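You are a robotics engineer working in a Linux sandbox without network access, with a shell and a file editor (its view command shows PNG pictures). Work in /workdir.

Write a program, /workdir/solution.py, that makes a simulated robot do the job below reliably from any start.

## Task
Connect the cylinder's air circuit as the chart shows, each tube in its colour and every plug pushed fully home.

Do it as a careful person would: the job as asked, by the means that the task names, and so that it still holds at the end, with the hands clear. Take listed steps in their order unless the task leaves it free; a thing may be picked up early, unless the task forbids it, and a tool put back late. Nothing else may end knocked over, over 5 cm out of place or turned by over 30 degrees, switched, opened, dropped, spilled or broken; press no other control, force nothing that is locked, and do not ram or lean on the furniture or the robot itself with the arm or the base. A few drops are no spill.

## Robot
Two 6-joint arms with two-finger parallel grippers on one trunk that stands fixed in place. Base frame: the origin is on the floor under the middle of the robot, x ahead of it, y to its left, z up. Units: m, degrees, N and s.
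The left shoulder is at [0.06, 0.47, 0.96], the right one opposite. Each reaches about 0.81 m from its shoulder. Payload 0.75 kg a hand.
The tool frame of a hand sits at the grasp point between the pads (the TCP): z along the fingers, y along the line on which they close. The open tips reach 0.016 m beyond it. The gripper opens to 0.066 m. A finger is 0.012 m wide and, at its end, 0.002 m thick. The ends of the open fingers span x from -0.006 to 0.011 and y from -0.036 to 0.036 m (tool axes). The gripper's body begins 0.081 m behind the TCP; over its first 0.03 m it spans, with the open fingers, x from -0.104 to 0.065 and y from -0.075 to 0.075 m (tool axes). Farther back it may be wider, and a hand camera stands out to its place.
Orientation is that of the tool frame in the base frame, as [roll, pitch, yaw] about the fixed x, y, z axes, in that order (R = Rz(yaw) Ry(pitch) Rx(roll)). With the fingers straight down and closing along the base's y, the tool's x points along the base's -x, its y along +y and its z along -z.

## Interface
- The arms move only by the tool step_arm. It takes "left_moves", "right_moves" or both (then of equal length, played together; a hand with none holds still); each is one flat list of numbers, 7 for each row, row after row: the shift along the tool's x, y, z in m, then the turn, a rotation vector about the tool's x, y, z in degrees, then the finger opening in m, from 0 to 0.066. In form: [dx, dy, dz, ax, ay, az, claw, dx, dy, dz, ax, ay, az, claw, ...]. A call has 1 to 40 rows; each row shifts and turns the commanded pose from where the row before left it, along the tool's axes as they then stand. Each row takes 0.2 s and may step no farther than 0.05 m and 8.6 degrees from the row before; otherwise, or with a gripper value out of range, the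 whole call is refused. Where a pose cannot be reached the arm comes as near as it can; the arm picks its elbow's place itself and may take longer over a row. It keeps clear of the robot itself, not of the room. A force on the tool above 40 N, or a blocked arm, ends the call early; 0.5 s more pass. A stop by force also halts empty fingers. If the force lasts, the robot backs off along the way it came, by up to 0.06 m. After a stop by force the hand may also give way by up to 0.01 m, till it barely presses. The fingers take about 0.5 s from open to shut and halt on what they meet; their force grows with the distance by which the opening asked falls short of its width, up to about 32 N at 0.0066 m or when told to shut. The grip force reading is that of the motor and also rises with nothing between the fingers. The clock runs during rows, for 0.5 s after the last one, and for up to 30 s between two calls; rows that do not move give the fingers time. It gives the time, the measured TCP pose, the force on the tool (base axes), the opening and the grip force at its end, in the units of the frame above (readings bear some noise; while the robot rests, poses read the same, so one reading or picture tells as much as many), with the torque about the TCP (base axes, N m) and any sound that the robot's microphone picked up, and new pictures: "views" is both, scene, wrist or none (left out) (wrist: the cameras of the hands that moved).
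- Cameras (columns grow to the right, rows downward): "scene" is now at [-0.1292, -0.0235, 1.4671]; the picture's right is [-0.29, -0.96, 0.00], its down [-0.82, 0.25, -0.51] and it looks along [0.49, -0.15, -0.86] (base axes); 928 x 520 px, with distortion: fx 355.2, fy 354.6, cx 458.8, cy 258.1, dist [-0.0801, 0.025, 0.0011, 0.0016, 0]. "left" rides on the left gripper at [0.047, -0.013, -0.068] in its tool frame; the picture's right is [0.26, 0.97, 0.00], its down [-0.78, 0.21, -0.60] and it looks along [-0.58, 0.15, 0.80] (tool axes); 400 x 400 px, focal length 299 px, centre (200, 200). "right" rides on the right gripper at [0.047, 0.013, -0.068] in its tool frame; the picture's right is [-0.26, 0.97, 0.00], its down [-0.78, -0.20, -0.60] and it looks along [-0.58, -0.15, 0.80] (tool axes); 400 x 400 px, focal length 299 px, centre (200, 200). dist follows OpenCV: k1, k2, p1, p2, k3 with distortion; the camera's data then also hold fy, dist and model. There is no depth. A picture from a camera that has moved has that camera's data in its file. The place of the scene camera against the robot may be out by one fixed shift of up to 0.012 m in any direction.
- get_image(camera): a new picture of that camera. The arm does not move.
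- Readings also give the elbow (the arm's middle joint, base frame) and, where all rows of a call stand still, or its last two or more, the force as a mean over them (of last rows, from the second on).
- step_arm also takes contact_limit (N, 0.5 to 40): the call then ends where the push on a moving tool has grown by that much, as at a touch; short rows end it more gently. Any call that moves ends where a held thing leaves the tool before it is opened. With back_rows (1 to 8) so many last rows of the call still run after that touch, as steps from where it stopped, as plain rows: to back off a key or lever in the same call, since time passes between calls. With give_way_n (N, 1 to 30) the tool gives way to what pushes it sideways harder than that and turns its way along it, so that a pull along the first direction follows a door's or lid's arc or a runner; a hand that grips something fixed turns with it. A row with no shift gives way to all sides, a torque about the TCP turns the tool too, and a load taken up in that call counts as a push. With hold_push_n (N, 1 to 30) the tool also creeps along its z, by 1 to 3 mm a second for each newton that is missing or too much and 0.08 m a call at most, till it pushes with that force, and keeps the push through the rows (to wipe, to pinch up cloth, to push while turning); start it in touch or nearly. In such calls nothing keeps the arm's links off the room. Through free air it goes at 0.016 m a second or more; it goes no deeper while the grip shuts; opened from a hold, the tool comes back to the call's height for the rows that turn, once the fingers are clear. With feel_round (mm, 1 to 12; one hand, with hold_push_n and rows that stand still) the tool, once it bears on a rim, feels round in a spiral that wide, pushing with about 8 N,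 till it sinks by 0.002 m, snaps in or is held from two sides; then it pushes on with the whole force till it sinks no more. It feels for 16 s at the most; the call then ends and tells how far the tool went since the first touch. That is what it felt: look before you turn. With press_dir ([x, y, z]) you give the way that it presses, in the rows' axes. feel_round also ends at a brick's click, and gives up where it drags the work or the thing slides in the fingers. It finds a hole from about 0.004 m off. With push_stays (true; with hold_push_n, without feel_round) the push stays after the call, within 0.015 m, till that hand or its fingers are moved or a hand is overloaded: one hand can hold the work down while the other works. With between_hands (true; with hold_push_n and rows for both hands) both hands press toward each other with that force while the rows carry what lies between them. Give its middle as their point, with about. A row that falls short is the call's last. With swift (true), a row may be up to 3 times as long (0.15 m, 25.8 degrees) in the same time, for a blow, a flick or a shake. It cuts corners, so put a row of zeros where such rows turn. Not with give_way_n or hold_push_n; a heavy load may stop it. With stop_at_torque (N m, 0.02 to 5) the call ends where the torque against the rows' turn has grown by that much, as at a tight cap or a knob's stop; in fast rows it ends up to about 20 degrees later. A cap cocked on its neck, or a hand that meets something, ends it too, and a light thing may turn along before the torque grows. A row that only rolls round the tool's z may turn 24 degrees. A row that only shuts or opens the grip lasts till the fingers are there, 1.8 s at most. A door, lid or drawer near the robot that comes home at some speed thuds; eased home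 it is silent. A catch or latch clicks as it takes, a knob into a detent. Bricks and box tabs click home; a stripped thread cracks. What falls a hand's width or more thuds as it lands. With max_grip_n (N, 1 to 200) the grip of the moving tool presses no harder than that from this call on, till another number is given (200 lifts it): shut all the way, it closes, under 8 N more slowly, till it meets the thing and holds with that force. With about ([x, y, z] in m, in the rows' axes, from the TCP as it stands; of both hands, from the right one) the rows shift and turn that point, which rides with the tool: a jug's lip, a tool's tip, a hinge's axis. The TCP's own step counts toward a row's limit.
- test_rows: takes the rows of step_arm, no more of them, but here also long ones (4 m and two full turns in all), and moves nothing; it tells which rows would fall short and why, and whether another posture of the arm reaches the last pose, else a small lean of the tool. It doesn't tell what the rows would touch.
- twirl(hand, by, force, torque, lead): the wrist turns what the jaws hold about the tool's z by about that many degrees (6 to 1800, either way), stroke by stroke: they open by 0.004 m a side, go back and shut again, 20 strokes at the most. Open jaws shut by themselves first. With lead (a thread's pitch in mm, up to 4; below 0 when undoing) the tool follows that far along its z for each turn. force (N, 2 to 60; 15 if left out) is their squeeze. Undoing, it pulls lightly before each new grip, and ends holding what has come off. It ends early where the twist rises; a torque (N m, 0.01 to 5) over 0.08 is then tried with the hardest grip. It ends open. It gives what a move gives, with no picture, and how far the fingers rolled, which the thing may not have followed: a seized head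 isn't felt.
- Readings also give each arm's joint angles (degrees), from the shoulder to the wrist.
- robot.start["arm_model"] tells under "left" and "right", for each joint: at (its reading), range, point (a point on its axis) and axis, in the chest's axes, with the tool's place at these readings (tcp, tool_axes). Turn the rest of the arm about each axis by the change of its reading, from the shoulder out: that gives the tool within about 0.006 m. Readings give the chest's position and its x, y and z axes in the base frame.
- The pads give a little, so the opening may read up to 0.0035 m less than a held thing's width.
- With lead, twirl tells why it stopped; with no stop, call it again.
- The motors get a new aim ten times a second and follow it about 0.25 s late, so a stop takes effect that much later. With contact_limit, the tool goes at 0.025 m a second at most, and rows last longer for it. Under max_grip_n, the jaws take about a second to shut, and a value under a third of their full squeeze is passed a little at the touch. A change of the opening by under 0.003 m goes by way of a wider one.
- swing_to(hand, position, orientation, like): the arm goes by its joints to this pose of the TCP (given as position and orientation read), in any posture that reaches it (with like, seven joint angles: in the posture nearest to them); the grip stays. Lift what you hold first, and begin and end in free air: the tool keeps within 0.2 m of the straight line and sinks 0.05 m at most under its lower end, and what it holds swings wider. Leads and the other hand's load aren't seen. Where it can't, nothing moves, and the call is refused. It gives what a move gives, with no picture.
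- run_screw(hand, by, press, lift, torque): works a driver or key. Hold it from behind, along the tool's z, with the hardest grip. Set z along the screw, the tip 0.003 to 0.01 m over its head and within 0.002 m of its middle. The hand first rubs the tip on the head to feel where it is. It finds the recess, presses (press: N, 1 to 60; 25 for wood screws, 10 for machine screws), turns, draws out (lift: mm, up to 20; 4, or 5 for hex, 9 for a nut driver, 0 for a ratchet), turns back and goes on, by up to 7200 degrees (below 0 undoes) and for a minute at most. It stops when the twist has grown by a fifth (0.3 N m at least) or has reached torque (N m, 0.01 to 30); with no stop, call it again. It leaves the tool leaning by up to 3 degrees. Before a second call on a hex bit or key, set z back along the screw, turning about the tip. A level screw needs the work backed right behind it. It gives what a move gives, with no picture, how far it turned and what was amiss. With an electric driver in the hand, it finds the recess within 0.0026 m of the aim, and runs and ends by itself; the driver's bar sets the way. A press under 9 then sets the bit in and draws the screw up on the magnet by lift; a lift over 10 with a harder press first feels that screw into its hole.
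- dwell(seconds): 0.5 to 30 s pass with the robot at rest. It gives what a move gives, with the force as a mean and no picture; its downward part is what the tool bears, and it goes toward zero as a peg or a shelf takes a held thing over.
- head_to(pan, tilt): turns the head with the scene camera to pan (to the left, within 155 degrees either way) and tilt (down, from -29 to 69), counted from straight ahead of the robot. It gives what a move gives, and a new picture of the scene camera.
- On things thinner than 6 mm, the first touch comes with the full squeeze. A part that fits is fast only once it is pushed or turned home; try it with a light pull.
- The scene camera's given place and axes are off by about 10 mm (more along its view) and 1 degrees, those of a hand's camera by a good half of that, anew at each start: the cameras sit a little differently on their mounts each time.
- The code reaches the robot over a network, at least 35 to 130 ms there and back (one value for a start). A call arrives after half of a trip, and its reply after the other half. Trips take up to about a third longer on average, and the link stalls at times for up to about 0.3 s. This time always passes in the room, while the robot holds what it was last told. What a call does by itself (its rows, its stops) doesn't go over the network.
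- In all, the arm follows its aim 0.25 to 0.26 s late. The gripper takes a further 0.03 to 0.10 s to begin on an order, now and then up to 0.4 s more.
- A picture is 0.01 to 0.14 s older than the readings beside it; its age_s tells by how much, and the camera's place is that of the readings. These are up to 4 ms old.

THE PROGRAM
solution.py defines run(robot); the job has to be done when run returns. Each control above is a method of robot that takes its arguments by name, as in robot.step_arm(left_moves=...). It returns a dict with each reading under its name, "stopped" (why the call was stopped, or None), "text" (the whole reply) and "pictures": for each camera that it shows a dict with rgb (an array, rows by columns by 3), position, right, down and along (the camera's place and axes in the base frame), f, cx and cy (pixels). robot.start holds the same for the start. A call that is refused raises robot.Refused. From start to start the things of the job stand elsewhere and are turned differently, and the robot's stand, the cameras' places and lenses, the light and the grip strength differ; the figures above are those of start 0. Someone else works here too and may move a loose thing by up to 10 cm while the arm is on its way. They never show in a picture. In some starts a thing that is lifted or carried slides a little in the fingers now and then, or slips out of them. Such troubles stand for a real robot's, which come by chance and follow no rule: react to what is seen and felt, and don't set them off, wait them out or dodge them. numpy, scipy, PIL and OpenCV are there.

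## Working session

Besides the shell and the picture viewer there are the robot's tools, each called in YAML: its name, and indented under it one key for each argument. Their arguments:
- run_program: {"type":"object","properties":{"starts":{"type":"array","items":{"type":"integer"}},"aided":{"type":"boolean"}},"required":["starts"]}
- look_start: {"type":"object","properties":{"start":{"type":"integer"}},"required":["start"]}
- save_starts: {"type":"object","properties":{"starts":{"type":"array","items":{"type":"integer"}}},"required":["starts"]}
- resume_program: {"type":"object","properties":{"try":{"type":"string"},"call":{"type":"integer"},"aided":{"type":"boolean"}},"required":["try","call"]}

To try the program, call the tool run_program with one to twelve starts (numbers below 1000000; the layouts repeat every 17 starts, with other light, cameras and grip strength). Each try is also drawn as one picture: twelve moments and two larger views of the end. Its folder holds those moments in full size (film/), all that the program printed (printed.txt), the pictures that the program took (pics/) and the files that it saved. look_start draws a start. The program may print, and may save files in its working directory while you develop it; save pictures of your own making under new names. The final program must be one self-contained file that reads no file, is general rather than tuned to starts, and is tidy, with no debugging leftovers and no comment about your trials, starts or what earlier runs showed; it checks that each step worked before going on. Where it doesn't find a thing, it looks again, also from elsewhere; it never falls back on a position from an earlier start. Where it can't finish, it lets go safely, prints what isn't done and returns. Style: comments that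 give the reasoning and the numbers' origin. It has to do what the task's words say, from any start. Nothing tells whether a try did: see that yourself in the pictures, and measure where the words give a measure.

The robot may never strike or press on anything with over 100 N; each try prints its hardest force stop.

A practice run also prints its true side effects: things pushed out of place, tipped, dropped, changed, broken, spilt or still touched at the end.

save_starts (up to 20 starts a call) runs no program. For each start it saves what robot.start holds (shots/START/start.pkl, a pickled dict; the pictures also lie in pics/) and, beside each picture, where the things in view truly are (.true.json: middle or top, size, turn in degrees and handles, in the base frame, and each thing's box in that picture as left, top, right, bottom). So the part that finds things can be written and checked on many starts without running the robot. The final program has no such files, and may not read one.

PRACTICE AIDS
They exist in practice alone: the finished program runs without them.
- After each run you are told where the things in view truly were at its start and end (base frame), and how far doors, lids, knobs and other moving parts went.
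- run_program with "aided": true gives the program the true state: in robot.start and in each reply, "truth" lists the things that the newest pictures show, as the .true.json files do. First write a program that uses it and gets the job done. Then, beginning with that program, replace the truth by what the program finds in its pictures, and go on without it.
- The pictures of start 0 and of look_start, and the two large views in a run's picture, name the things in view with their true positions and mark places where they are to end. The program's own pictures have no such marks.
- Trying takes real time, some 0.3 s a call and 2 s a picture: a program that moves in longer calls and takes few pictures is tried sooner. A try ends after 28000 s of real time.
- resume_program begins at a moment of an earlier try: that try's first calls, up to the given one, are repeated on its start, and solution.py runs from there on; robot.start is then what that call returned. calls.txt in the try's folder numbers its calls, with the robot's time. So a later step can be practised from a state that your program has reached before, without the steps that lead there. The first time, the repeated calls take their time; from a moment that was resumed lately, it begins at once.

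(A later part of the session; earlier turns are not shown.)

```bash
cd /workdir/dev; cat parts/10_geometry.py parts/20_arm.py
```

```text
"""Connects the cylinder's air circuit: five tubes, each plug pushed into its port until it snaps.

The scene camera finds the board, the chart and the loose plugs. Neither it nor the arms' readings are exact
enough for a 6 mm bore. So a hand's camera measures each plug before and after the grasp, the plug is steered to
its port in that same camera's pictures, and the last millimetre is found by feel.

A tube's first plug is carried so that its other plug comes to lie where it can be grasped well. A plug that lies
badly for the arm that reaches its port is first handed over in mid-air, or laid down elsewhere. If it is hidden
or cannot be grasped at all, its tube is traced in three views and dragged out by a free stretch. After each step
the bench is looked at anew, and what has not worked is tried in another way.

Units are m, degrees and N, in the base frame unless stated. Costs have no unit; they only rank choices.
"""

from collections import namedtuple
from itertools import islice, product

import cv2
import numpy as np
from scipy.optimize import least_squares
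from scipy.spatial.transform import Rotation

# ---------------------------------------------------------------------------------------------------- Geometry

UP = np.array([0.0, 0.0, 1.0])
NO_TURN = np.eye(3)


def unit(v):
    return v / np.linalg.norm(v, axis=-1, keepdims=True)


def distance(a, b):
    return np.linalg.norm(a - b)


def rot_y(degrees):
    c, s = np.cos(np.radians(degrees)), np.sin(np.radians(degrees))
    return np.array([[c, 0, s], [0, 1, 0], [-s, 0, c]])


def rot_z(degrees):
    c, s = np.cos(np.radians(degrees)), np.sin(np.radians(degrees))
    return np.array([[c, -s, 0], [s, c, 0], [0, 0, 1]])


def rot_about(vector):
    """Rotation matrix of a rotation vector in radians."""
    return cv2.Rodrigues(np.asarray(vector, float))[0]


def rot_vector(matrix):
    """Rotation vector, in radians, of a rotation matrix."""
    return cv2.Rodrigues(matrix)[0].ravel()


def bearing(v):
    return np.degrees(np.arctan2(v[1], v[0]))


def heading(degrees):
    return rot_z(degrees)[:, 0]


def at_height(point, height):
    return np.r_[point[:2], height]


def angle_between(a, b):
    return np.degrees(np.arccos(np.clip(unit(a) @ unit(b), -1, 1)))


def leaning(azimuth, lean):
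    """Tool axes with the fingers leaning from straight down toward an azimuth, camera underneath."""
    return rot_z(azimuth) @ rot_y(180 - lean)


# ---------------------------------------------------------------------------------------------------- The arms

# Link lengths and joint ranges, from robot.start["arm_model"]; its third joint is fixed and left out.
UPPER_ARM, ELBOW_CRANK, FOREARM, WRIST_TO_TCP = 0.3059, 11.31, 0.300, 0.1997
SHOULDER = {"left": np.array([0.06, 0.47, 0.96]), "right": np.array([0.06, -0.47, 0.96])}
MIRROR = {"left": np.array([-1, 1, 1, -1, 1, -1]), "right": np.ones(6)}
JOINT_LOW = np.array([-170, -98, 24, -168, -100, -170])
JOINT_HIGH = np.array([170, 67, 168, 168, 121, 170])
# How stiff the joints are, in N m per radian: the ratio of their torque to their lag behind the aim.
STIFFNESS = np.array([290, 230, 200, 40, 140, 40.0])
# Just under what step_arm allows for a row, and the most rows in a call.
ROW_SHIFT, ROW_TURN, MOST_ROWS = 0.049, 8.5, 40
WIDE_OPEN = 0.066


def forward(hand, joints):
    """TCP, tool axes and wrist at these joint angles."""
    q = joints * MIRROR[hand]
    axes = rot_z(q[0])
    elbow = SHOULDER[hand] + (axes @ rot_y(q[1] + ELBOW_CRANK))[:, 2] * UPPER_ARM
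    axes = axes @ rot_y(q[1] + q[2])
    wrist = elbow + axes[:, 2] * FOREARM
    axes = axes @ rot_z(q[3]) @ rot_y(q[4]) @ rot_z(q[5])
    return wrist + axes[:, 2] * WRIST_TO_TCP, axes, wrist


def inverse(hand, place, axes, near=None):
    """Joint angles for a pose, of the two wrist postures the one nearer to `near`; None if out of reach."""
    reach = place - axes[:, 2] * WRIST_TO_TCP - SHOULDER[hand]
    d = np.linalg.norm(reach)
    if not 0.05 < d < UPPER_ARM + FOREARM:
        return None
    bend = np.degrees(np.arccos((d * d - UPPER_ARM**2 - FOREARM**2) / (2 * UPPER_ARM * FOREARM)))
    rise = np.degrees(np.arccos(reach[2] / d) - np.arccos((d * d + UPPER_ARM**2 - FOREARM**2) / (2 * d * UPPER_ARM)))
    m = (rot_z(bearing(reach)) @ rot_y(rise + bend)).T @ axes
    roll, pitch = bearing(m[:, 2]), np.degrees(np.arccos(np.clip(m[2, 2], -1, 1)))
    spin = bearing(((rot_z(roll) @ rot_y(pitch)).T @ m)[:, 0])
    found = []
    for wrist in ((roll, pitch, spin), (roll + 180, -pitch, spin + 180)):
        q = np.array([bearing(reach), rise - ELBOW_CRANK, bend + ELBOW_CRANK, *wrist]) * MIRROR[hand]
        q[3:] = (q[3:] + 180) % 360 - 180
        if np.all((JOINT_LOW <= q) & (q <= JOINT_HIGH)):
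            found.append(q)
    near = np.zeros(6) if near is None else near
    return min(found, key=lambda q: np.abs(q - near)[3:].sum() + abs(q[3]), default=None)


def jacobian(hand, joints):
    """Shift of the TCP (rows 0-2) and turn of the tool (rows 3-5) for each radian of each joint."""
    place, axes, _ = forward(hand, joints)
    columns = []
    for step in np.eye(6) * 0.01:
        p, a, _ = forward(hand, joints + step)
        columns.append(np.r_[p - place, rot_vector(a @ axes.T)] / np.radians(0.01))
    return np.array(columns).T


def with_wrist_fixed(hand, joints, place):
    """These joint angles with the first three changed so that the TCP is at `place`."""
    q = joints.copy()
    for _ in range(12):
        miss = place - forward(hand, q)[0]
        if np.linalg.norm(miss) < 1e-5:
            break
        q[:3] += np.clip(np.degrees(np.linalg.lstsq(jacobian(hand, q)[:3, :3], miss, rcond=0.02)[0]), -8, 8)
        q = np.clip(q, JOINT_LOW, JOINT_HIGH)
    return q


class Arm:
    """One arm, moved by its joints so that their friction and give can be allowed for.

    A joint only starts to turn once its aim leads it by the friction's dead band. So each aim
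    is the wanted angle, plus that lead toward the side the joint is to turn to, plus a bias
    (sag and the like) that is learned from where each free move came to rest.
    """

    def __init__(self, robot, hand):
        self.robot, self.hand = robot, hand
        self.bias, self.side = np.zeros(6), np.zeros(6)
        # A plug snaps as it latches, and pops if it is torn out again.
        self.snapped = self.popped = False
        # The poses in which the hand has run into something.
        self.knocks = []
        self.wanted = self.joint_readings(robot.start)
        self.read(robot.start)
        self.opening = self.gap
        self.command, self.aim, self.command_known = (self.place, self.axes), self.joints, True

    def joint_readings(self, reply):
        return np.delete(reply[self.hand + "_joint angles"], 2).astype(float)

    def read(self, reply):
        hand, self.reply = self.hand, reply
        self.snapped |= "snap" in str(reply.get("heard"))
        self.popped |= "pop" in str(reply.get("heard"))
        self.place = np.array(reply[hand + "_position"])
        self.axes = Rotation.from_euler("xyz", reply[hand + "_orientation"], degrees=True).as_matrix()
        if any(reason in str(reply.get("stopped")) for reason in ("passed its limit", "blocked")):
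            self.knocks.append((self.place, self.axes))
        self.gap = reply[hand + "_finger_gap"]
        self.force, self.moment = np.array(reply[hand + "_force"]), np.array(reply[hand + "_moment"])
        q = self.joint_readings(reply)
        # With the wrist nearly straight its two roll joints trade angles freely; that is no error.
        if np.abs(q - self.wanted)[[3, 5]].max() < 15:
            q[[3, 5]] = self.wanted[[3, 5]]
        # The joint readings are rounded to 0.1 degrees, 1 mm at the hand; the TCP's reading is finer.
        self.joints = with_wrist_fixed(hand, q, self.place)

    def azimuth_to(self, point):
        return bearing(point - SHOULDER[self.hand])

    def dead_band(self, joints):
        """Lag at which each joint starts to turn, in degrees; the shoulder's grows with the arm's weight on it."""
        lever = np.linalg.norm((forward(self.hand, joints)[2] - SHOULDER[self.hand])[:2])
        return np.array([0.1, 2.1 * lever, 0.25, 0.0, 0.15, 0.0])

    def send(self, aims):
        """Plays joint aims as rows of step_arm; False if the robot stopped early.

        The robot rounds rows to 0.1 mm and 0.01 degrees. They are rounded here first, so that
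        the commanded pose, from which each row starts, stays known.
        """
        rows = []
        place, axes = self.command
        for aim in aims:
            goal, goal_axes, _ = forward(self.hand, aim)
            angle = np.degrees(np.linalg.norm(rot_vector(axes.T @ goal_axes)))
            for to_go in range(int(1 + max(distance(goal, place) / ROW_SHIFT, angle / ROW_TURN)), 0, -1):
                shift = np.round((goal - place) @ axes / to_go, 4)
                turn = np.round(np.degrees(rot_vector(axes.T @ goal_axes)) / to_go, 2)
                rows.append([*shift, *turn, self.opening])
                place, axes = place + axes @ shift, axes @ rot_about(np.radians(turn))
        self.command, self.aim = (place, axes), aims[-1]
        for first in range(0, len(rows), MOST_ROWS):
            moves = [float(x) for row in rows[first:first + MOST_ROWS] for x in row]
            self.read(self.robot.step_arm(**{self.hand + "_moves": moves}))
            if self.reply["stopped"] or "out of reach" in self.reply["text"]:
                self.rest()
                return False
        return True

    def set_fingers(self, opening, rows=1):
        self.opening = opening
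        self.send([self.aim] * rows)

    def wait(self, seconds):
        self.read(self.robot.dwell(seconds=seconds))

    def rest(self):
        """After a move that the robot ended by itself, its command is where the hand is."""
        self.wanted = self.joint_readings(self.reply)
        self.command, self.aim = (self.place, self.axes), self.joints

    def feel_round(self):
        """Lets the robot feel for a hole under the hand. If that ends without a stop, the command is left unknown."""
        moves = {self.hand + "_moves": [0, 0, 0, 0, 0, 0, self.opening] * 5}
        down = -UP @ self.command[1]
        self.read(self.robot.step_arm(**moves, hold_push_n=5, feel_round=4, press_dir=down.tolist()))
        self.rest()
        self.command_known = bool(self.reply["stopped"])

    def resume(self):
        """Takes up free movement from where the hand is. An unknown command is guessed, until a swing sets it."""
        self.wanted = self.joints
        if not self.command_known:
            self.aim = self.joints + self.bias
            self.command = forward(self.hand, self.aim)[:2]

    def swing(self, joints):
        """Goes to these joint angles by an absolute command, which also clears what error the rows have summed up."""
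        place, axes, _ = forward(self.hand, joints + self.bias)
        orientation = Rotation.from_matrix(axes).as_euler("xyz", degrees=True)
        try:
            reply = self.robot.swing_to(hand=self.hand, position=place.tolist(), orientation=orientation.tolist(),
                                        like=np.insert(joints, 2, 0).tolist())
        except self.robot.Refused:
            return
        self.wanted = joints
        self.read(reply)
        self.command, self.aim, self.command_known = (place, axes), joints + self.bias, True
        if reply["stopped"]:
            self.rest()

    def follow(self, path, press=None):
        """Moves through joint angles. With `press` (N) the hand may meet something, and bears down on it that hard."""
        aims, anchor = [], self.joints.copy()
        for q in path:
            # Steps that move the hand by less than about 0.5 mm are not worth reversing a joint for.
            turning = np.abs(q - anchor) > [0.03, 0.12, 0.06, 0.1, 0.1, 0.1]
            self.side[turning] = np.sign(q - anchor)[turning]
            anchor[turning] = q[turning]
            aims.append(q + self.bias + self.side * self.dead_band(q))
        if press:
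            aims[-1] = aims[-1] - np.degrees(jacobian(self.hand, path[-1])[2] * press / STIFFNESS)
        self.wanted = path[-1]
        done = self.send(aims)
        if done and press is None and self.command_known:
            self.bias = np.clip(self.bias + (self.wanted - self.joints) * [1, 1, 1, 0, 0.5, 0], -3, 3)
        return done

    def bear(self, upward, lever, sway=0.0):
        """Shifts the aim so that the hand, touching at `lever` from the TCP, is pushed up with this force.

        The arm is far stiffer along its reach than up and down, so an aim that merely lies lower would
        also push sideways. Friction still leaves some 8 N of side force unknown; a sideways push
        of `sway` N that goes round twice passes through the point where there is none.
        """
        j = jacobian(self.hand, self.joints)

        def lead(force, moment):
            return np.degrees(j.T @ np.r_[force, moment] / STIFFNESS)

        turning = np.linalg.solve(j[:3, :3], -UP) * np.sign(upward)
        friction = np.r_[np.tanh(2 * turning), 0, 0, 0] * self.dead_band(self.joints)
        centre = self.aim + friction + lead(self.force - UP * upward, self.moment - np.cross(lever, UP * upward))
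        # The circle swells and dies away, and is narrower across the arm, where there is less friction.
        reach = rot_z(self.azimuth_to(self.place))
        circle = [reach @ (heading(60 * i) * [1, 0.6, 0]) * sway * min(1, i / 2, (14 - i) / 3)
                  for i in range(15 if sway else 1)]
        return self.send([centre + lead(force, np.cross(lever, force)) for force in circle])

    def path_to(self, place, goal, start, step):
        """Joint path on which the TCP goes straight to `place` while the wrist turns evenly to its angles in `goal`."""
        q, path = start, []
        begin, wrist = forward(self.hand, start)[0], start[3:].copy()
        n = int(1 + max(distance(place, begin) / step, distance(goal[3:], wrist) / 6))
        for i in range(1, n + 1):
            q = np.r_[q[:3], wrist + (goal[3:] - wrist) * i / n]
            q = with_wrist_fixed(self.hand, q, begin + (place - begin) * i / n)
            path.append(q)
        return path

    def pursue(self, plan):
        """Follows the path that `plan` gives, planning anew if the robot breaks off where the wrist is straight."""
        for _ in range(5):
            path = plan()
            if path and self.follow(path):
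                return True
            if not path or self.reply["stopped"]:
                break
        return False

    def travel(self, place, axes, step=0.025):
        """Straight to a pose, by `step` a row. False if it is not reached."""
        def plan():
            goal = inverse(self.hand, place, axes, self.joints)
            return None if goal is None else self.path_to(place, goal, self.joints, step)

        return self.pursue(plan)

    def creep(self, joints, step, lag):
        """Straight to these joint angles, halting after each `step`. False once the hand is held back by `lag`."""
        return all(self.follow([q], press=0) and distance(self.place, forward(self.hand, q)[0]) < lag
                   for q in self.path_to(forward(self.hand, joints)[0], joints, self.joints, step))

    def nearby(self, place, turn=(0, 0, 0)):
        """Joint angles for a place close by, with the tool turned a little from how it was last wanted.

        The solution is damped and cares little for yaw, as the wrist is often nearly straight, where it cannot yaw.
        """
        q, weights = self.wanted.copy(), np.array([1, 1, 1, 0.1, 0.1, 0.02])
        axes = rot_about(turn) @ forward(self.hand, q)[1]
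        for _ in range(3):
            j = jacobian(self.hand, q) * weights[:, None]
            p, a, _ = forward(self.hand, q)
            miss = np.r_[place - p, rot_vector(axes @ a.T)] * weights
            q += np.degrees(np.linalg.solve(j.T @ j + 0.02**2 * np.eye(6), j.T @ miss))
        return with_wrist_fixed(self.hand, np.clip(q, JOINT_LOW, JOINT_HIGH), place)

    def settle(self, place, across=0.0007, height=0.0015):
        """Small moves until the TCP reads within these distances of `place`. False if the hand runs into something."""
        for _ in range(5):
            miss = place - self.place
            if np.hypot(*miss[:2]) < across and abs(miss[2]) < height:
                break
            # Reversing the shoulder for a small error of height would spoil more than it mends.
            self.follow([self.nearby(place - UP * miss[2] * (abs(miss[2]) < height))])
            # Friction alone reads as up to 15 N.
            if self.reply["stopped"] or self.force[2] > 15:
                return False
        return True
```

```bash
cd /workdir/dev; cat parts/60_job.py; cat /tmp/heldset2.py
```

```text
# ---------------------------------------------------------------------------------------------------- The job

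# What may be a plug, and the doubt of it, which counts like a cost. Below SURE there is none to speak of.
Sighting = namedtuple("Sighting", "doubt plug")
SURE, HOPELESS = 6, 75
Move = namedtuple("Move", "cost kind sighting grasp ways route drag", defaults=(None,))
# Each further handling is a further chance of a slip, and weighs more than an awkward grasp.
EFFORT = {"plug in": 0, "hand over": 5, "lay down": 9, "drag": 10}
# A plug on the board may lie at any height, which leaves its place unsure among the parts and the seated plugs.
ON_BOARD = 5
# A tube takes two steps if all goes well; fetching out a plug that has fallen among the parts may take a dozen.
MOST_STEPS = 40


class Job:
    """Decides on each next step from new pictures, and has the hands carry it out."""

    def __init__(self, robot):
        self.robot = robot
        self.hands = {side: Hand(robot, side) for side in SHOULDER}
        self.bench, self.scene_shift, self.scene_turn = None, np.zeros(3), NO_TURN
        # The moves made so far, the plugs as the hands' cameras saw them, and the places where those saw none.
        self.tried, self.inspected, self.absent = [], [], []
        # For each colour, where its plugs lay before the present tube was taken up.
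        self.lay_before = {colour: [] for colour in COLOURS}

    def park(self):
        for hand in self.hands.values():
            hand.park(self.bench)

    def scene(self):
        """A view of the whole bench. The chart stands loose, so it is found anew each time."""
        self.park()
        view = View(self.robot.get_image(camera="scene")["pictures"]["scene"], self.scene_shift, self.scene_turn)
        match, *chart = find_chart(view, self.bench.origin)
        dbg('chart %.2f' % match, mm(chart[0] - self.bench.origin), chart[1], *['%s %.2f' % (n + '*' * (n in self.bench.plugged), stands_in(view, self.bench, n)) for n in PORTS]) #D
        # Its thin lines match about 0.4.
        if match > 0.2:
            self.bench.chart, self.bench.chart_yaw = chart
        self.bench.lying = [plug for colour in COLOURS for doubt, plug in self.sightings(view, colour) if not doubt]
        return view

    def views(self):
        """The scene camera's view and then, for as long as more are asked for, the hands' views from either side."""
        yield self.scene()
        for hand in self.hands.values():
            for aside in (0.05, 0.28):
                yield hand.look_over(self.bench, self.bench.origin + BOARD_MIDDLE + [0.01, aside * hand.outward, 0])
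            hand.park(self.bench)

    def survey(self):
        """Finds board and chart, and brings the three cameras into agreement about them. True if that worked."""
        self.park()
        for pan, tilt in ((0, 48), (8, 42), (-8, 54)):
            view = View(self.robot.head_to(pan=pan, tilt=tilt)["pictures"]["scene"])
            # The board is looked for wherever both arms could work on it.
            origin = find_marked(view, BOARD_MARKS, (0.25, 0.65), (-0.35, 0.3), PORT_TOP, [0])[1]
            origin, turn, match = fit_board(view, origin, view.place, 0.008, 0.8)
            if match > 0.5:
                break
        else:
            return False
        # The board is level and of known height, so what the fit says otherwise is the camera's error.
        given, shift, origin = view.axes, UP * (PORT_TOP - origin[2]), at_height(origin, PORT_TOP)
        view.axes, view.place = turn.T @ given, view.place + shift
        _, chart, yaw = find_chart(view, origin)
        self.bench = Bench(origin, chart, yaw)
        for hand in self.hands.values():
            if not hand.survey(self.bench):
                return False
            hand.park(self.bench)
        # The two arms together know better where the board is than the scene camera does.
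        error = np.mean([hand.offset for hand in self.hands.values()], 0) * [1, 1, 0]
        self.bench = Bench(origin + error, chart + error, yaw)
        for hand in self.hands.values():
            hand.offset -= error
        self.scene_shift, self.scene_turn = (shift + error) @ given, given.T @ view.axes
        dbg('bench', self.bench.origin.round(3), 'scene error', mm(error), [mm(h.offset) for h in self.hands.values()]) #D
        return True

    def sightings(self, view, colour):
        """The six likeliest lying plugs of a colour on this bench."""
        bench, found = self.bench, []
        for match, plug in find_lying(view, colour, bench):
            if match < 0.45 or np.any(np.abs(plug.middle - bench.origin - [0.03, 0.04, 0])[:2] > [0.29, 0.55]):
                continue
            # A bend of tube matches better from close by, and where it arches over the board.
            if view.pixel_size(plug.middle) < 0.0015:
                beyond_doubt = 0.9
            else:
                beyond_doubt = 0.8 if bench.height(plug.middle) > TABLE else 0.64
            doubt = 90 * max(beyond_doubt - match, 0) + 30 * sum(distance(plug.middle, p) < 0.012 for p in self.absent)
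            tip = next((seen.tip for seen in reversed(self.inspected) if lie_alike(seen, plug)), plug.tip)
            if doubt < HOPELESS and len(found) < 6:
                found.append(Sighting(doubt, Plug(plug.middle, tip)))
        dbg_pic(view, 'scene_' + colour, [p.middle + p.tip * d for c, p in found for d in (0, 0.02) if c < SURE], [p.middle for c, p in found if c >= SURE]) #D
        return found

    def without_loose_tube(self, view, colour, anchor, found):
        """These sightings without the plugs of the other tube of their colour, which is still loose.

        Those lie as they lay. If they have been moved, a line of colour still joins them to each other better
        than to the port. Unless both are thus known, the rest count by how well they are joined to the port.
        """
        sure = np.array([doubt < SURE for doubt, _ in found])
        loose = np.array([any(lie_alike(plug, old) for old in self.lay_before[colour]) for _, plug in found])
        gaps = gaps_between(view, colour, [self.bench.port(anchor) + UP * 0.02] + [sleeve_of(p) for _, p in found])
        if (loose & sure).sum() < 2:
            to_mate = np.where(sure & ~np.eye(len(found), dtype=bool), gaps[1:, 1:], np.inf).min(1)
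            loose |= to_mate < gaps[0, 1:]
        weight = 6 if (loose & sure).sum() < 2 else 0
        dbg('  loose', *['%.1f (%d,%d) %s %d;' % (c, *mm(p.middle - self.bench.origin)[:2], 'L' * int(l), g) for (c, p), l, g in zip(found, loose, gaps[0, 1:])]) #D
        return [Sighting(doubt + weight * gap, plug)
                for (doubt, plug), gap, is_loose in zip(found, gaps[0, 1:], loose) if not is_loose]

    def next_plugs(self, view, colour, anchor):
        """The sightings that can be the next plug: any of its colour, or with an `anchor`, that tube's other end."""
        bench, found = self.bench, self.sightings(view, colour)
        if not anchor:
            return found
        if found and sum(c == colour and name not in bench.plugged for name, c in PORT_COLOUR.items()) > 1:
            found = self.without_loose_tube(view, colour, anchor, found)
        # Pulled straight, a tube reaches 0.06 m farther than it lies by itself.
        return [seen for seen in found if distance(seen.plug.middle, bench.port(anchor)) < TETHER + 0.06]

    def moves(self, sightings, ports):
        """All that can be done next with one of these plugs: plug it in, hand its tube over or lay it elsewhere."""
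        bench, anchor, found = self.bench, self.bench.anchor(ports), []
        lifts = [(seen, way, best_grasp(bench, seen.plug, [way], tight=True))
                 for seen, way in product(sightings, CARRYING_WAYS)]

        def add(kind, seen, grasp, ways, route, site_cost=0):
            cost = EFFORT[kind] + seen.doubt + grasp.cost + route.cost + site_cost
            cost += ON_BOARD * (bench.height(seen.plug.middle) > TABLE)
            found.append(Move(cost, kind, seen, grasp, ways, route))

        for route in routes(bench, ports):
            kinds = {"plug in": route.ways}
            if not anchor:
                kinds["hand over"] = [way for way in LIFTING_WAYS if way.hand != route.hand]
            for seen, (kind, ways) in product(sightings, kinds.items()):
                if grasp := best_grasp(bench, seen.plug, ways):
                    add(kind, seen, grasp, ways, route)
            sites = resting_sites(bench, anchor, route.ways)
            laying = {way: laying_site(bench, sites, way) for way in CARRYING_WAYS}
            for seen, way, grasp in lifts:
                if grasp and laying[way]:
                    add("lay down", seen, grasp, [way], route, laying[way][0])
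        return found

    def drags(self, course, misses, finished, ports):
        """The moves that take a traced tube by a free stretch, the nearer to its end the better."""
        bench, anchor, found = self.bench, self.bench.anchor(ports), []
        for route in sorted(routes(bench, ports))[:1]:
            sites = resting_sites(bench, anchor, plugging_ways(bench, route.port))
            # Gripped within 0.12 m of a seated plug, a tube could hardly be moved.
            for i, hand in product(range(int(0.12 / TRACE_STEP), len(course) - 3, 3), SHOULDER):
                near, length = slice(i - 3, i + 4), i * TRACE_STEP
                # The fingers want 0.03 m of room from other tubes, and from other stretches of this one.
                room = np.linalg.norm(np.r_[course[:i - 5], course[i + 6:], finished] - course[i], axis=1).min()
                # A trace that fits badly on its way here may have strayed from the tube.
                doubt = 2 * misses[near].sum() + 0.5 * misses[:i].sum() + 600 * max(0.03 - room, 0)
                grip = grip_on_tube(bench, course[near])
                grasps = tube_grasps(bench, grip, hand, finished)
                if doubt < 12 and (plan := best_drag(bench, anchor, length, grip, grasps, sites)):
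                    cost, grasp, poses = plan
                    cost += EFFORT["drag"] + doubt + 25 * (len(course) - i) * TRACE_STEP
                    drag = Drag(course[near], poses)
                    found.append(Move(cost, "drag", Sighting(doubt, grip), grasp, CARRYING_WAYS, route, drag))
                    dbg('  option', i, hand, 'miss %.1f room %d cost %.1f' % (misses[near].sum(), room * 1000, found[-1].cost)) #D
        return found

    def with_trace(self, moves, view, colour, ports):
        """These moves and the drags, once the tube is traced from its seated plug or from one that is seen lying."""
        bench, anchor = self.bench, self.bench.anchor(ports)
        known = [bench.seated(anchor)] if anchor else [s.plug for s in self.sightings(view, colour) if not s.doubt]
        # A tube that may be in at both ends is not pulled at.
        if not known or any(shows_plugged(view, bench, name) for name in set(ports) - bench.plugged):
            return moves
        plug = known[len(self.tried) % len(known)]
        spot = at_height((plug.middle + bench.origin + BOARD_MIDDLE) / 2, PORT_TOP)
        views = [view, *filter(None, [hand.look_round(bench, spot) for hand in self.hands.values()])]
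        course, misses = trace_tube(views, colour, bench, plug)
        finished = [trace_tube(views, its_colour, bench, bench.seated(first), second)[0]
                    for its_colour, first, second in CIRCUIT if {first, second} <= bench.plugged]
        dbg_trace(views, bench, colour, plug, course, misses, finished) #D
        if anchor:
            # What lies far from the tube's end is hardly its plug.
            moves = [move._replace(cost=move.cost + 15 * (distance(move.sighting.plug.middle, course[-1]) > 0.09))
                     for move in moves]
        return moves + self.drags(course, misses, np.reshape(finished, (-1, 3)), ports)

    def rank(self, move):
        """A move's cost. What has been tried, and has not brought the plug home, gives way; most at one place."""
        return move.cost + sum(
            1 + 4 * lie_alike(old.sighting.plug, move.sighting.plug) for old in self.tried
            if (old.kind, old.grasp.hand, old.route.port) == (move.kind, move.grasp.hand, move.route.port))

    def choose(self, colour, ports):
        """The best next move for a tube, or None. Looks from further places until that move's plug is beyond doubt."""
        anchor, views, moves, move = self.bench.anchor(ports), [], [], None
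        for view in self.views():
            sightings = self.next_plugs(view, colour, anchor)
            dbg('scene', colour, *['%.1f (%d,%d) %d;' % (c, *mm(p.middle - self.bench.origin)[:2], bearing(p.tip)) for c, p in sightings]) #D
            if not anchor:
                self.lay_before[colour] = (self.lay_before[colour] if views else []) + [plug for _, plug in sightings]
            views.append(view)
            moves += self.moves(sightings, ports) if sightings else []
            move = min(moves, key=self.rank, default=None)
            if move and move.sighting.doubt < SURE:
                break
        self.park()
        # A plug that the scene camera shows plainly, and that is not hard to get, needs no trace.
        if len(views) > 1 or self.rank(move) > EFFORT["drag"] + 3:
            moves = self.with_trace(moves, views[0], colour, ports)
        return min(moves, key=self.rank, default=None)

    def take(self, move, colour):
        """Has the move's hand look closely at the plug and pick it up. True if it then holds it."""
        bench, picker, plug = self.bench, self.hands[move.grasp.hand], move.sighting.plug
        seen = picker.inspect(bench, colour, plug, move.grasp)
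        if not seen:
            self.absent.append(plug.middle)
            return False
        # The scene camera tells best how far the plug lies from the board, the hand's camera how it is turned.
        inspected = Plug(plug.middle, heading(bearing(seen.tip)))
        self.inspected.append(inspected)
        grasp = best_grasp(bench, inspected, ways_of(picker.hand, move.ways), tight=move.kind == "lay down")
        if not grasp and angle_between(inspected.tip, plug.tip) < 5:
            grasp = move.grasp
        dbg('  grasp', grasp and tuple(grasp[1:])) #D
        if not grasp:
            return False
        if not picker.pick(bench, colour, seen, grasp):
            bench.missed.append((inspected, grasp))
            return False
        return True

    def make(self, move, colour):
        """Carries out a move as far as it goes well. A plug that is only to be laid down stays in the hand."""
        bench, route, hand = self.bench, move.route, self.hands[move.route.hand]
        self.tried.append(move)
        if move.kind == "drag":
            self.hands[move.grasp.hand].drag(bench, colour, move.grasp, move.drag)
            return
        if not self.take(move, colour) or move.kind == "lay down":
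            return
        if move.kind == "hand over" and not hand.take_over(bench, colour, self.hands[move.grasp.hand]):
            return
        if not route.site or hand.lay_tail(bench, route.site, bench.port(route.port)):
            hand.insert(bench, colour, route.port)

    def empty_hands(self, ports, ways):
        """Lays a plug that is still held where it is well grasped in one of these ways."""
        for hand in self.hands.values():
            if hand.held:
                hand.put_down(self.bench, self.bench.anchor(ports), ways)

    def regrip(self, name):
        """Has the nearer hand grip the plug that may stand in a port, which then counts as free. That hand, or None."""
        bench = self.bench
        bench.plugged.discard(name)
        ways = plugging_ways(bench, name)
        dbg('RECHECK', name, ways[:1]) #D
        if not ways:
            return None
        way = min(ways, key=lambda way: way.cost + 10 * distance(bench.port(name), SHOULDER[way.hand]))
        self.park()
        hand = self.hands[way.hand]
        return hand if hand.take_seated(bench, name, way.slant) else None

    def settle_doubt(self, ports, name):
        self.bench.doubtful.discard(name)
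        if hand := self.regrip(name):
            hand.push_again(self.bench, name)
            self.empty_hands(ports, plugging_ways(self.bench, name))

    def advance(self, colour, ports):
        """One step toward connecting a tube. It begins and ends with empty hands."""
        bench = self.bench
        self.empty_hands(ports, CARRYING_WAYS)
        if doubted := [name for name in ports if name in bench.doubtful]:
            self.settle_doubt(ports, doubted[0])
        elif move := self.choose(colour, ports):
            dbg('MOVE', colour, move.kind, move.route.hand, move.route.port, '%.1f' % move.cost, tuple(move.grasp[1:]), mm(move.sighting.plug.middle - bench.origin), move.route.site and (mm(move.route.site.middle - bench.origin)[:2], round(bearing(move.route.site.tip)))) #D
            self.make(move, colour)
            self.empty_hands(ports, move.route.ways)
        else:
            # A plug that lies nowhere may already stand in its port.
            view = self.scene()
            bench.doubtful |= {name for name in set(ports) - bench.plugged if shows_plugged(view, bench, name)}

    def check_pops(self, ports):
        """After a pop, doubts the plugs that no longer show in their ports, or else those of the handled tube."""
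        if any(hand.popped for hand in self.hands.values()):
            bench, view = self.bench, self.scene()
            missing = {name for name in bench.plugged if not shows_plugged(view, bench, name)}
            bench.doubtful |= missing or bench.plugged & set(ports)
            for hand in self.hands.values():
                hand.popped = False

    def check_knocks(self, seated):
        """Presses down those of these plugs that a hand may have run into, and so lifted by their 2 mm of play."""
        bench, points = self.bench, []
        for hand in self.hands.values():
            points += [place + hand_points(hand.hand, GRASP_OPENING) @ axes.T for place, axes in hand.knocks]
            hand.knocks = []
        for name in sorted(seated & bench.plugged - bench.doubtful) if points else ():
            # The hand's points lie up to 0.03 m apart, and a plug has its own width.
            if np.linalg.norm(np.vstack(points) - sleeve_of(bench.seated(name)), axis=1).min() < 0.025:
                if hand := self.regrip(name):
                    dbg('  PRESS', name) #D
                    hand.press_down()
                bench.plugged.add(name)

    def unfinished(self):
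        return [tube for tube in CIRCUIT if not set(tube[1:]) <= self.bench.plugged - self.bench.doubtful]

    def connect_all(self):
        """Works on the first tube that is not done, until each is done or has used up its steps."""
        steps = dict.fromkeys(CIRCUIT, 0)
        while tubes := [tube for tube in self.unfinished() if steps[tube] < MOST_STEPS]:
            colour, *ports = tubes[0]
            steps[tubes[0]] += 1
            try:
                seated = set(self.bench.plugged)
                self.advance(colour, ports)
                self.check_pops(ports)
                self.check_knocks(seated)
            except Exception as error:
                import traceback; dbg('!! EXC', traceback.format_exc()) #D
                # The next step starts from new pictures, so one that breaks off need not end the job.
                print(f"A step with the {colour} tube broke off: {error}")

    def withdraw(self):
        """Leaves the hands open, empty and clear of the bench."""
        for hand in self.hands.values():
            if hand.held:
                hand.let_go()
        self.park()


def run(robot):
    job = Job(robot)
    if not any(job.survey() for _ in range(2)):
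        job.withdraw()
        print("Not done: the board was not found, so no tube is connected.")
        return
    job.connect_all()
    job.withdraw()
    for colour, *ports in job.unfinished():
        print(f"Not done: the {colour} tube between {ports[0]} and {ports[1]}.")
import sys,glob,re,pickle,numpy as np,cv2,importlib.util,os
from multiprocessing import Pool
cv2.setNumThreads(1)
src=open('/tmp/final_034.py').read()
src=src.replace('def fit_plug(view, colour, plug, shift, turn):','def fit_plug(view, colour, plug, shift, turn, fixed=np.zeros(3), K=0):')
src=src.replace('''    spread = np.r_[np.broadcast_to(shift, 3), np.radians([turn, 3, 1])]
    middles, tips, _ = poses(climb(colour_step, spread,''','''    s0 = sleeve_of(plug)
    def pen(f):
        def g(guesses, st):
            m, t, _ = poses(guesses)
            return f(guesses, st) - K * ((m - t * SLEEVE_CENTRE - s0) @ fixed / 0.0005) ** 2
        return g
    spread = np.r_[np.broadcast_to(shift, 3), np.radians([turn, 3, 1])]
    middles, tips, _ = poses(climb(pen(colour_step), spread,''').replace('best = climb(edge_strength, spread','best = climb(pen(edge_strength), spread')
S=type(sys)('S'); exec(src,S.__dict__)
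def from_text(a,d,y,sl,sd):
    s=np.radians(sd); t=np.array([np.sin(np.radians(sl)),0,np.cos(np.radians(sl))])*np.sqrt(1-s*s); t[1]=s
    b=np.array([-abs(t[2])*np.sign(t[0])*np.sign(t[2]),0,abs(t[0])])
    m=np.linalg.solve(np.array([t,b,[0,1,0]]),[a/1000+(S.FINGERTIP@t).max(),(S.FINGERTIP@b).max()-d/1000,y/1000]); return S.Plug(m,t)
KS=[0.0015]
def job(d):
    st={s['n']:s for s in pickle.load(open(d+'/states.pkl','rb')) if s['tag']=='port'}
    ys={}; q=None
    for l in open(d+'/dbg.txt'):
        if 'MOVE' in l or 'RECHECK' in l: q=None
        if m:=re.search(r'^ *(\d+) +held ([\d.]+) gap ([\d.]+) ahead (\S+) deep (\S+) y (\S+) slant',l):
            if int(m[1]) not in st and (q is None or len(ys[q])==1): q=int(m[1]); ys[q]=[]
            if q: ys[q].append(float(m[6]))
    keep={q for q,y in ys.items() if len(y)>3 and (np.abs(np.diff(y[:7])).max()>0.65 or q%17==0)}
    out=[]; H=None; seq=0; touched=False
    for l in open(d+'/dbg.txt'):
        if 'MOVE' in l or 'RECHECK' in l: H=None; touched=False
        if ' touch ' in l: touched=True
        m=re.search(r'^ *(\d+) +held ([\d.]+) gap ([\d.]+) ahead (\S+) deep (\S+) y (\S+) slant (\S+) side (\S+)',l)
        if not m: continue
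        n=int(m[1])
        if n not in st:
            if float(m[2])>0.3 and not touched: H=[from_text(*map(float,m.groups()[3:]))]*len(KS); seq=n
            continue
        s=st.pop(n)
        if H is None or seq not in keep or sum(r['seq']==seq for r in out)>=6: continue
        p=dict(s['pic']); p['rgb']=cv2.imdecode(p.pop('png'),1); v=S.View(p); tilt=s['tilt']
        v.place=s['place']+tilt.T@(v.place+v.axes@s['shift']-s['place']); v.axes=tilt.T@v.axes; axes=tilt.T@s['axes']
        T=[t for t in s['truth'] if t['name']==s['colour']+' tube plug' and t['centre'][2]>0.79]
        if not T: continue
        t=min(T,key=lambda t:np.linalg.norm(t['centre']-s['place']))
        row=dict(run=d[5:],n=n,seq=seq,name=s['name'],hand=s['hand'],port=s['port'],pm=s['match'],true=np.array(t['centre']),tilt=t['tilt'],az=S.bearing(axes[:,2]),touched=touched,fits=[(s['place']+axes@s['held'][0],axes@s['held'][1],float(m[2]),*s['held'])])
        for i,K in enumerate(KS):
            e=S.Plug(s['place']+axes@H[i].middle,axes@H[i].tip)
            for sh,tu in((0.002,4),(0.006,10)):
                pl,ma=S.fit_plug(v,s['colour'],e,sh,tu,axes[:,1],K)
                if ma>0.3: H[i]=S.Plug((pl.middle-s['place'])@axes,pl.tip@axes); break
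            row['fits'].append((s['place']+axes@H[i].middle,axes@H[i].tip,ma,H[i].middle,H[i].tip))
        out.append(row)
    return out
if __name__=='__main__':
    D=[os.path.dirname(f) for f in sorted(glob.glob('runs/0[23]*/states.pkl')) if os.path.getsize(f)>1e5]
    with Pool(int(sys.argv[1])) as P: R=sum(P.map(job,D[:int(sys.argv[2])],1),[])
    pickle.dump(R,open('/tmp/heldres.pkl','wb')); print(len(R))
```

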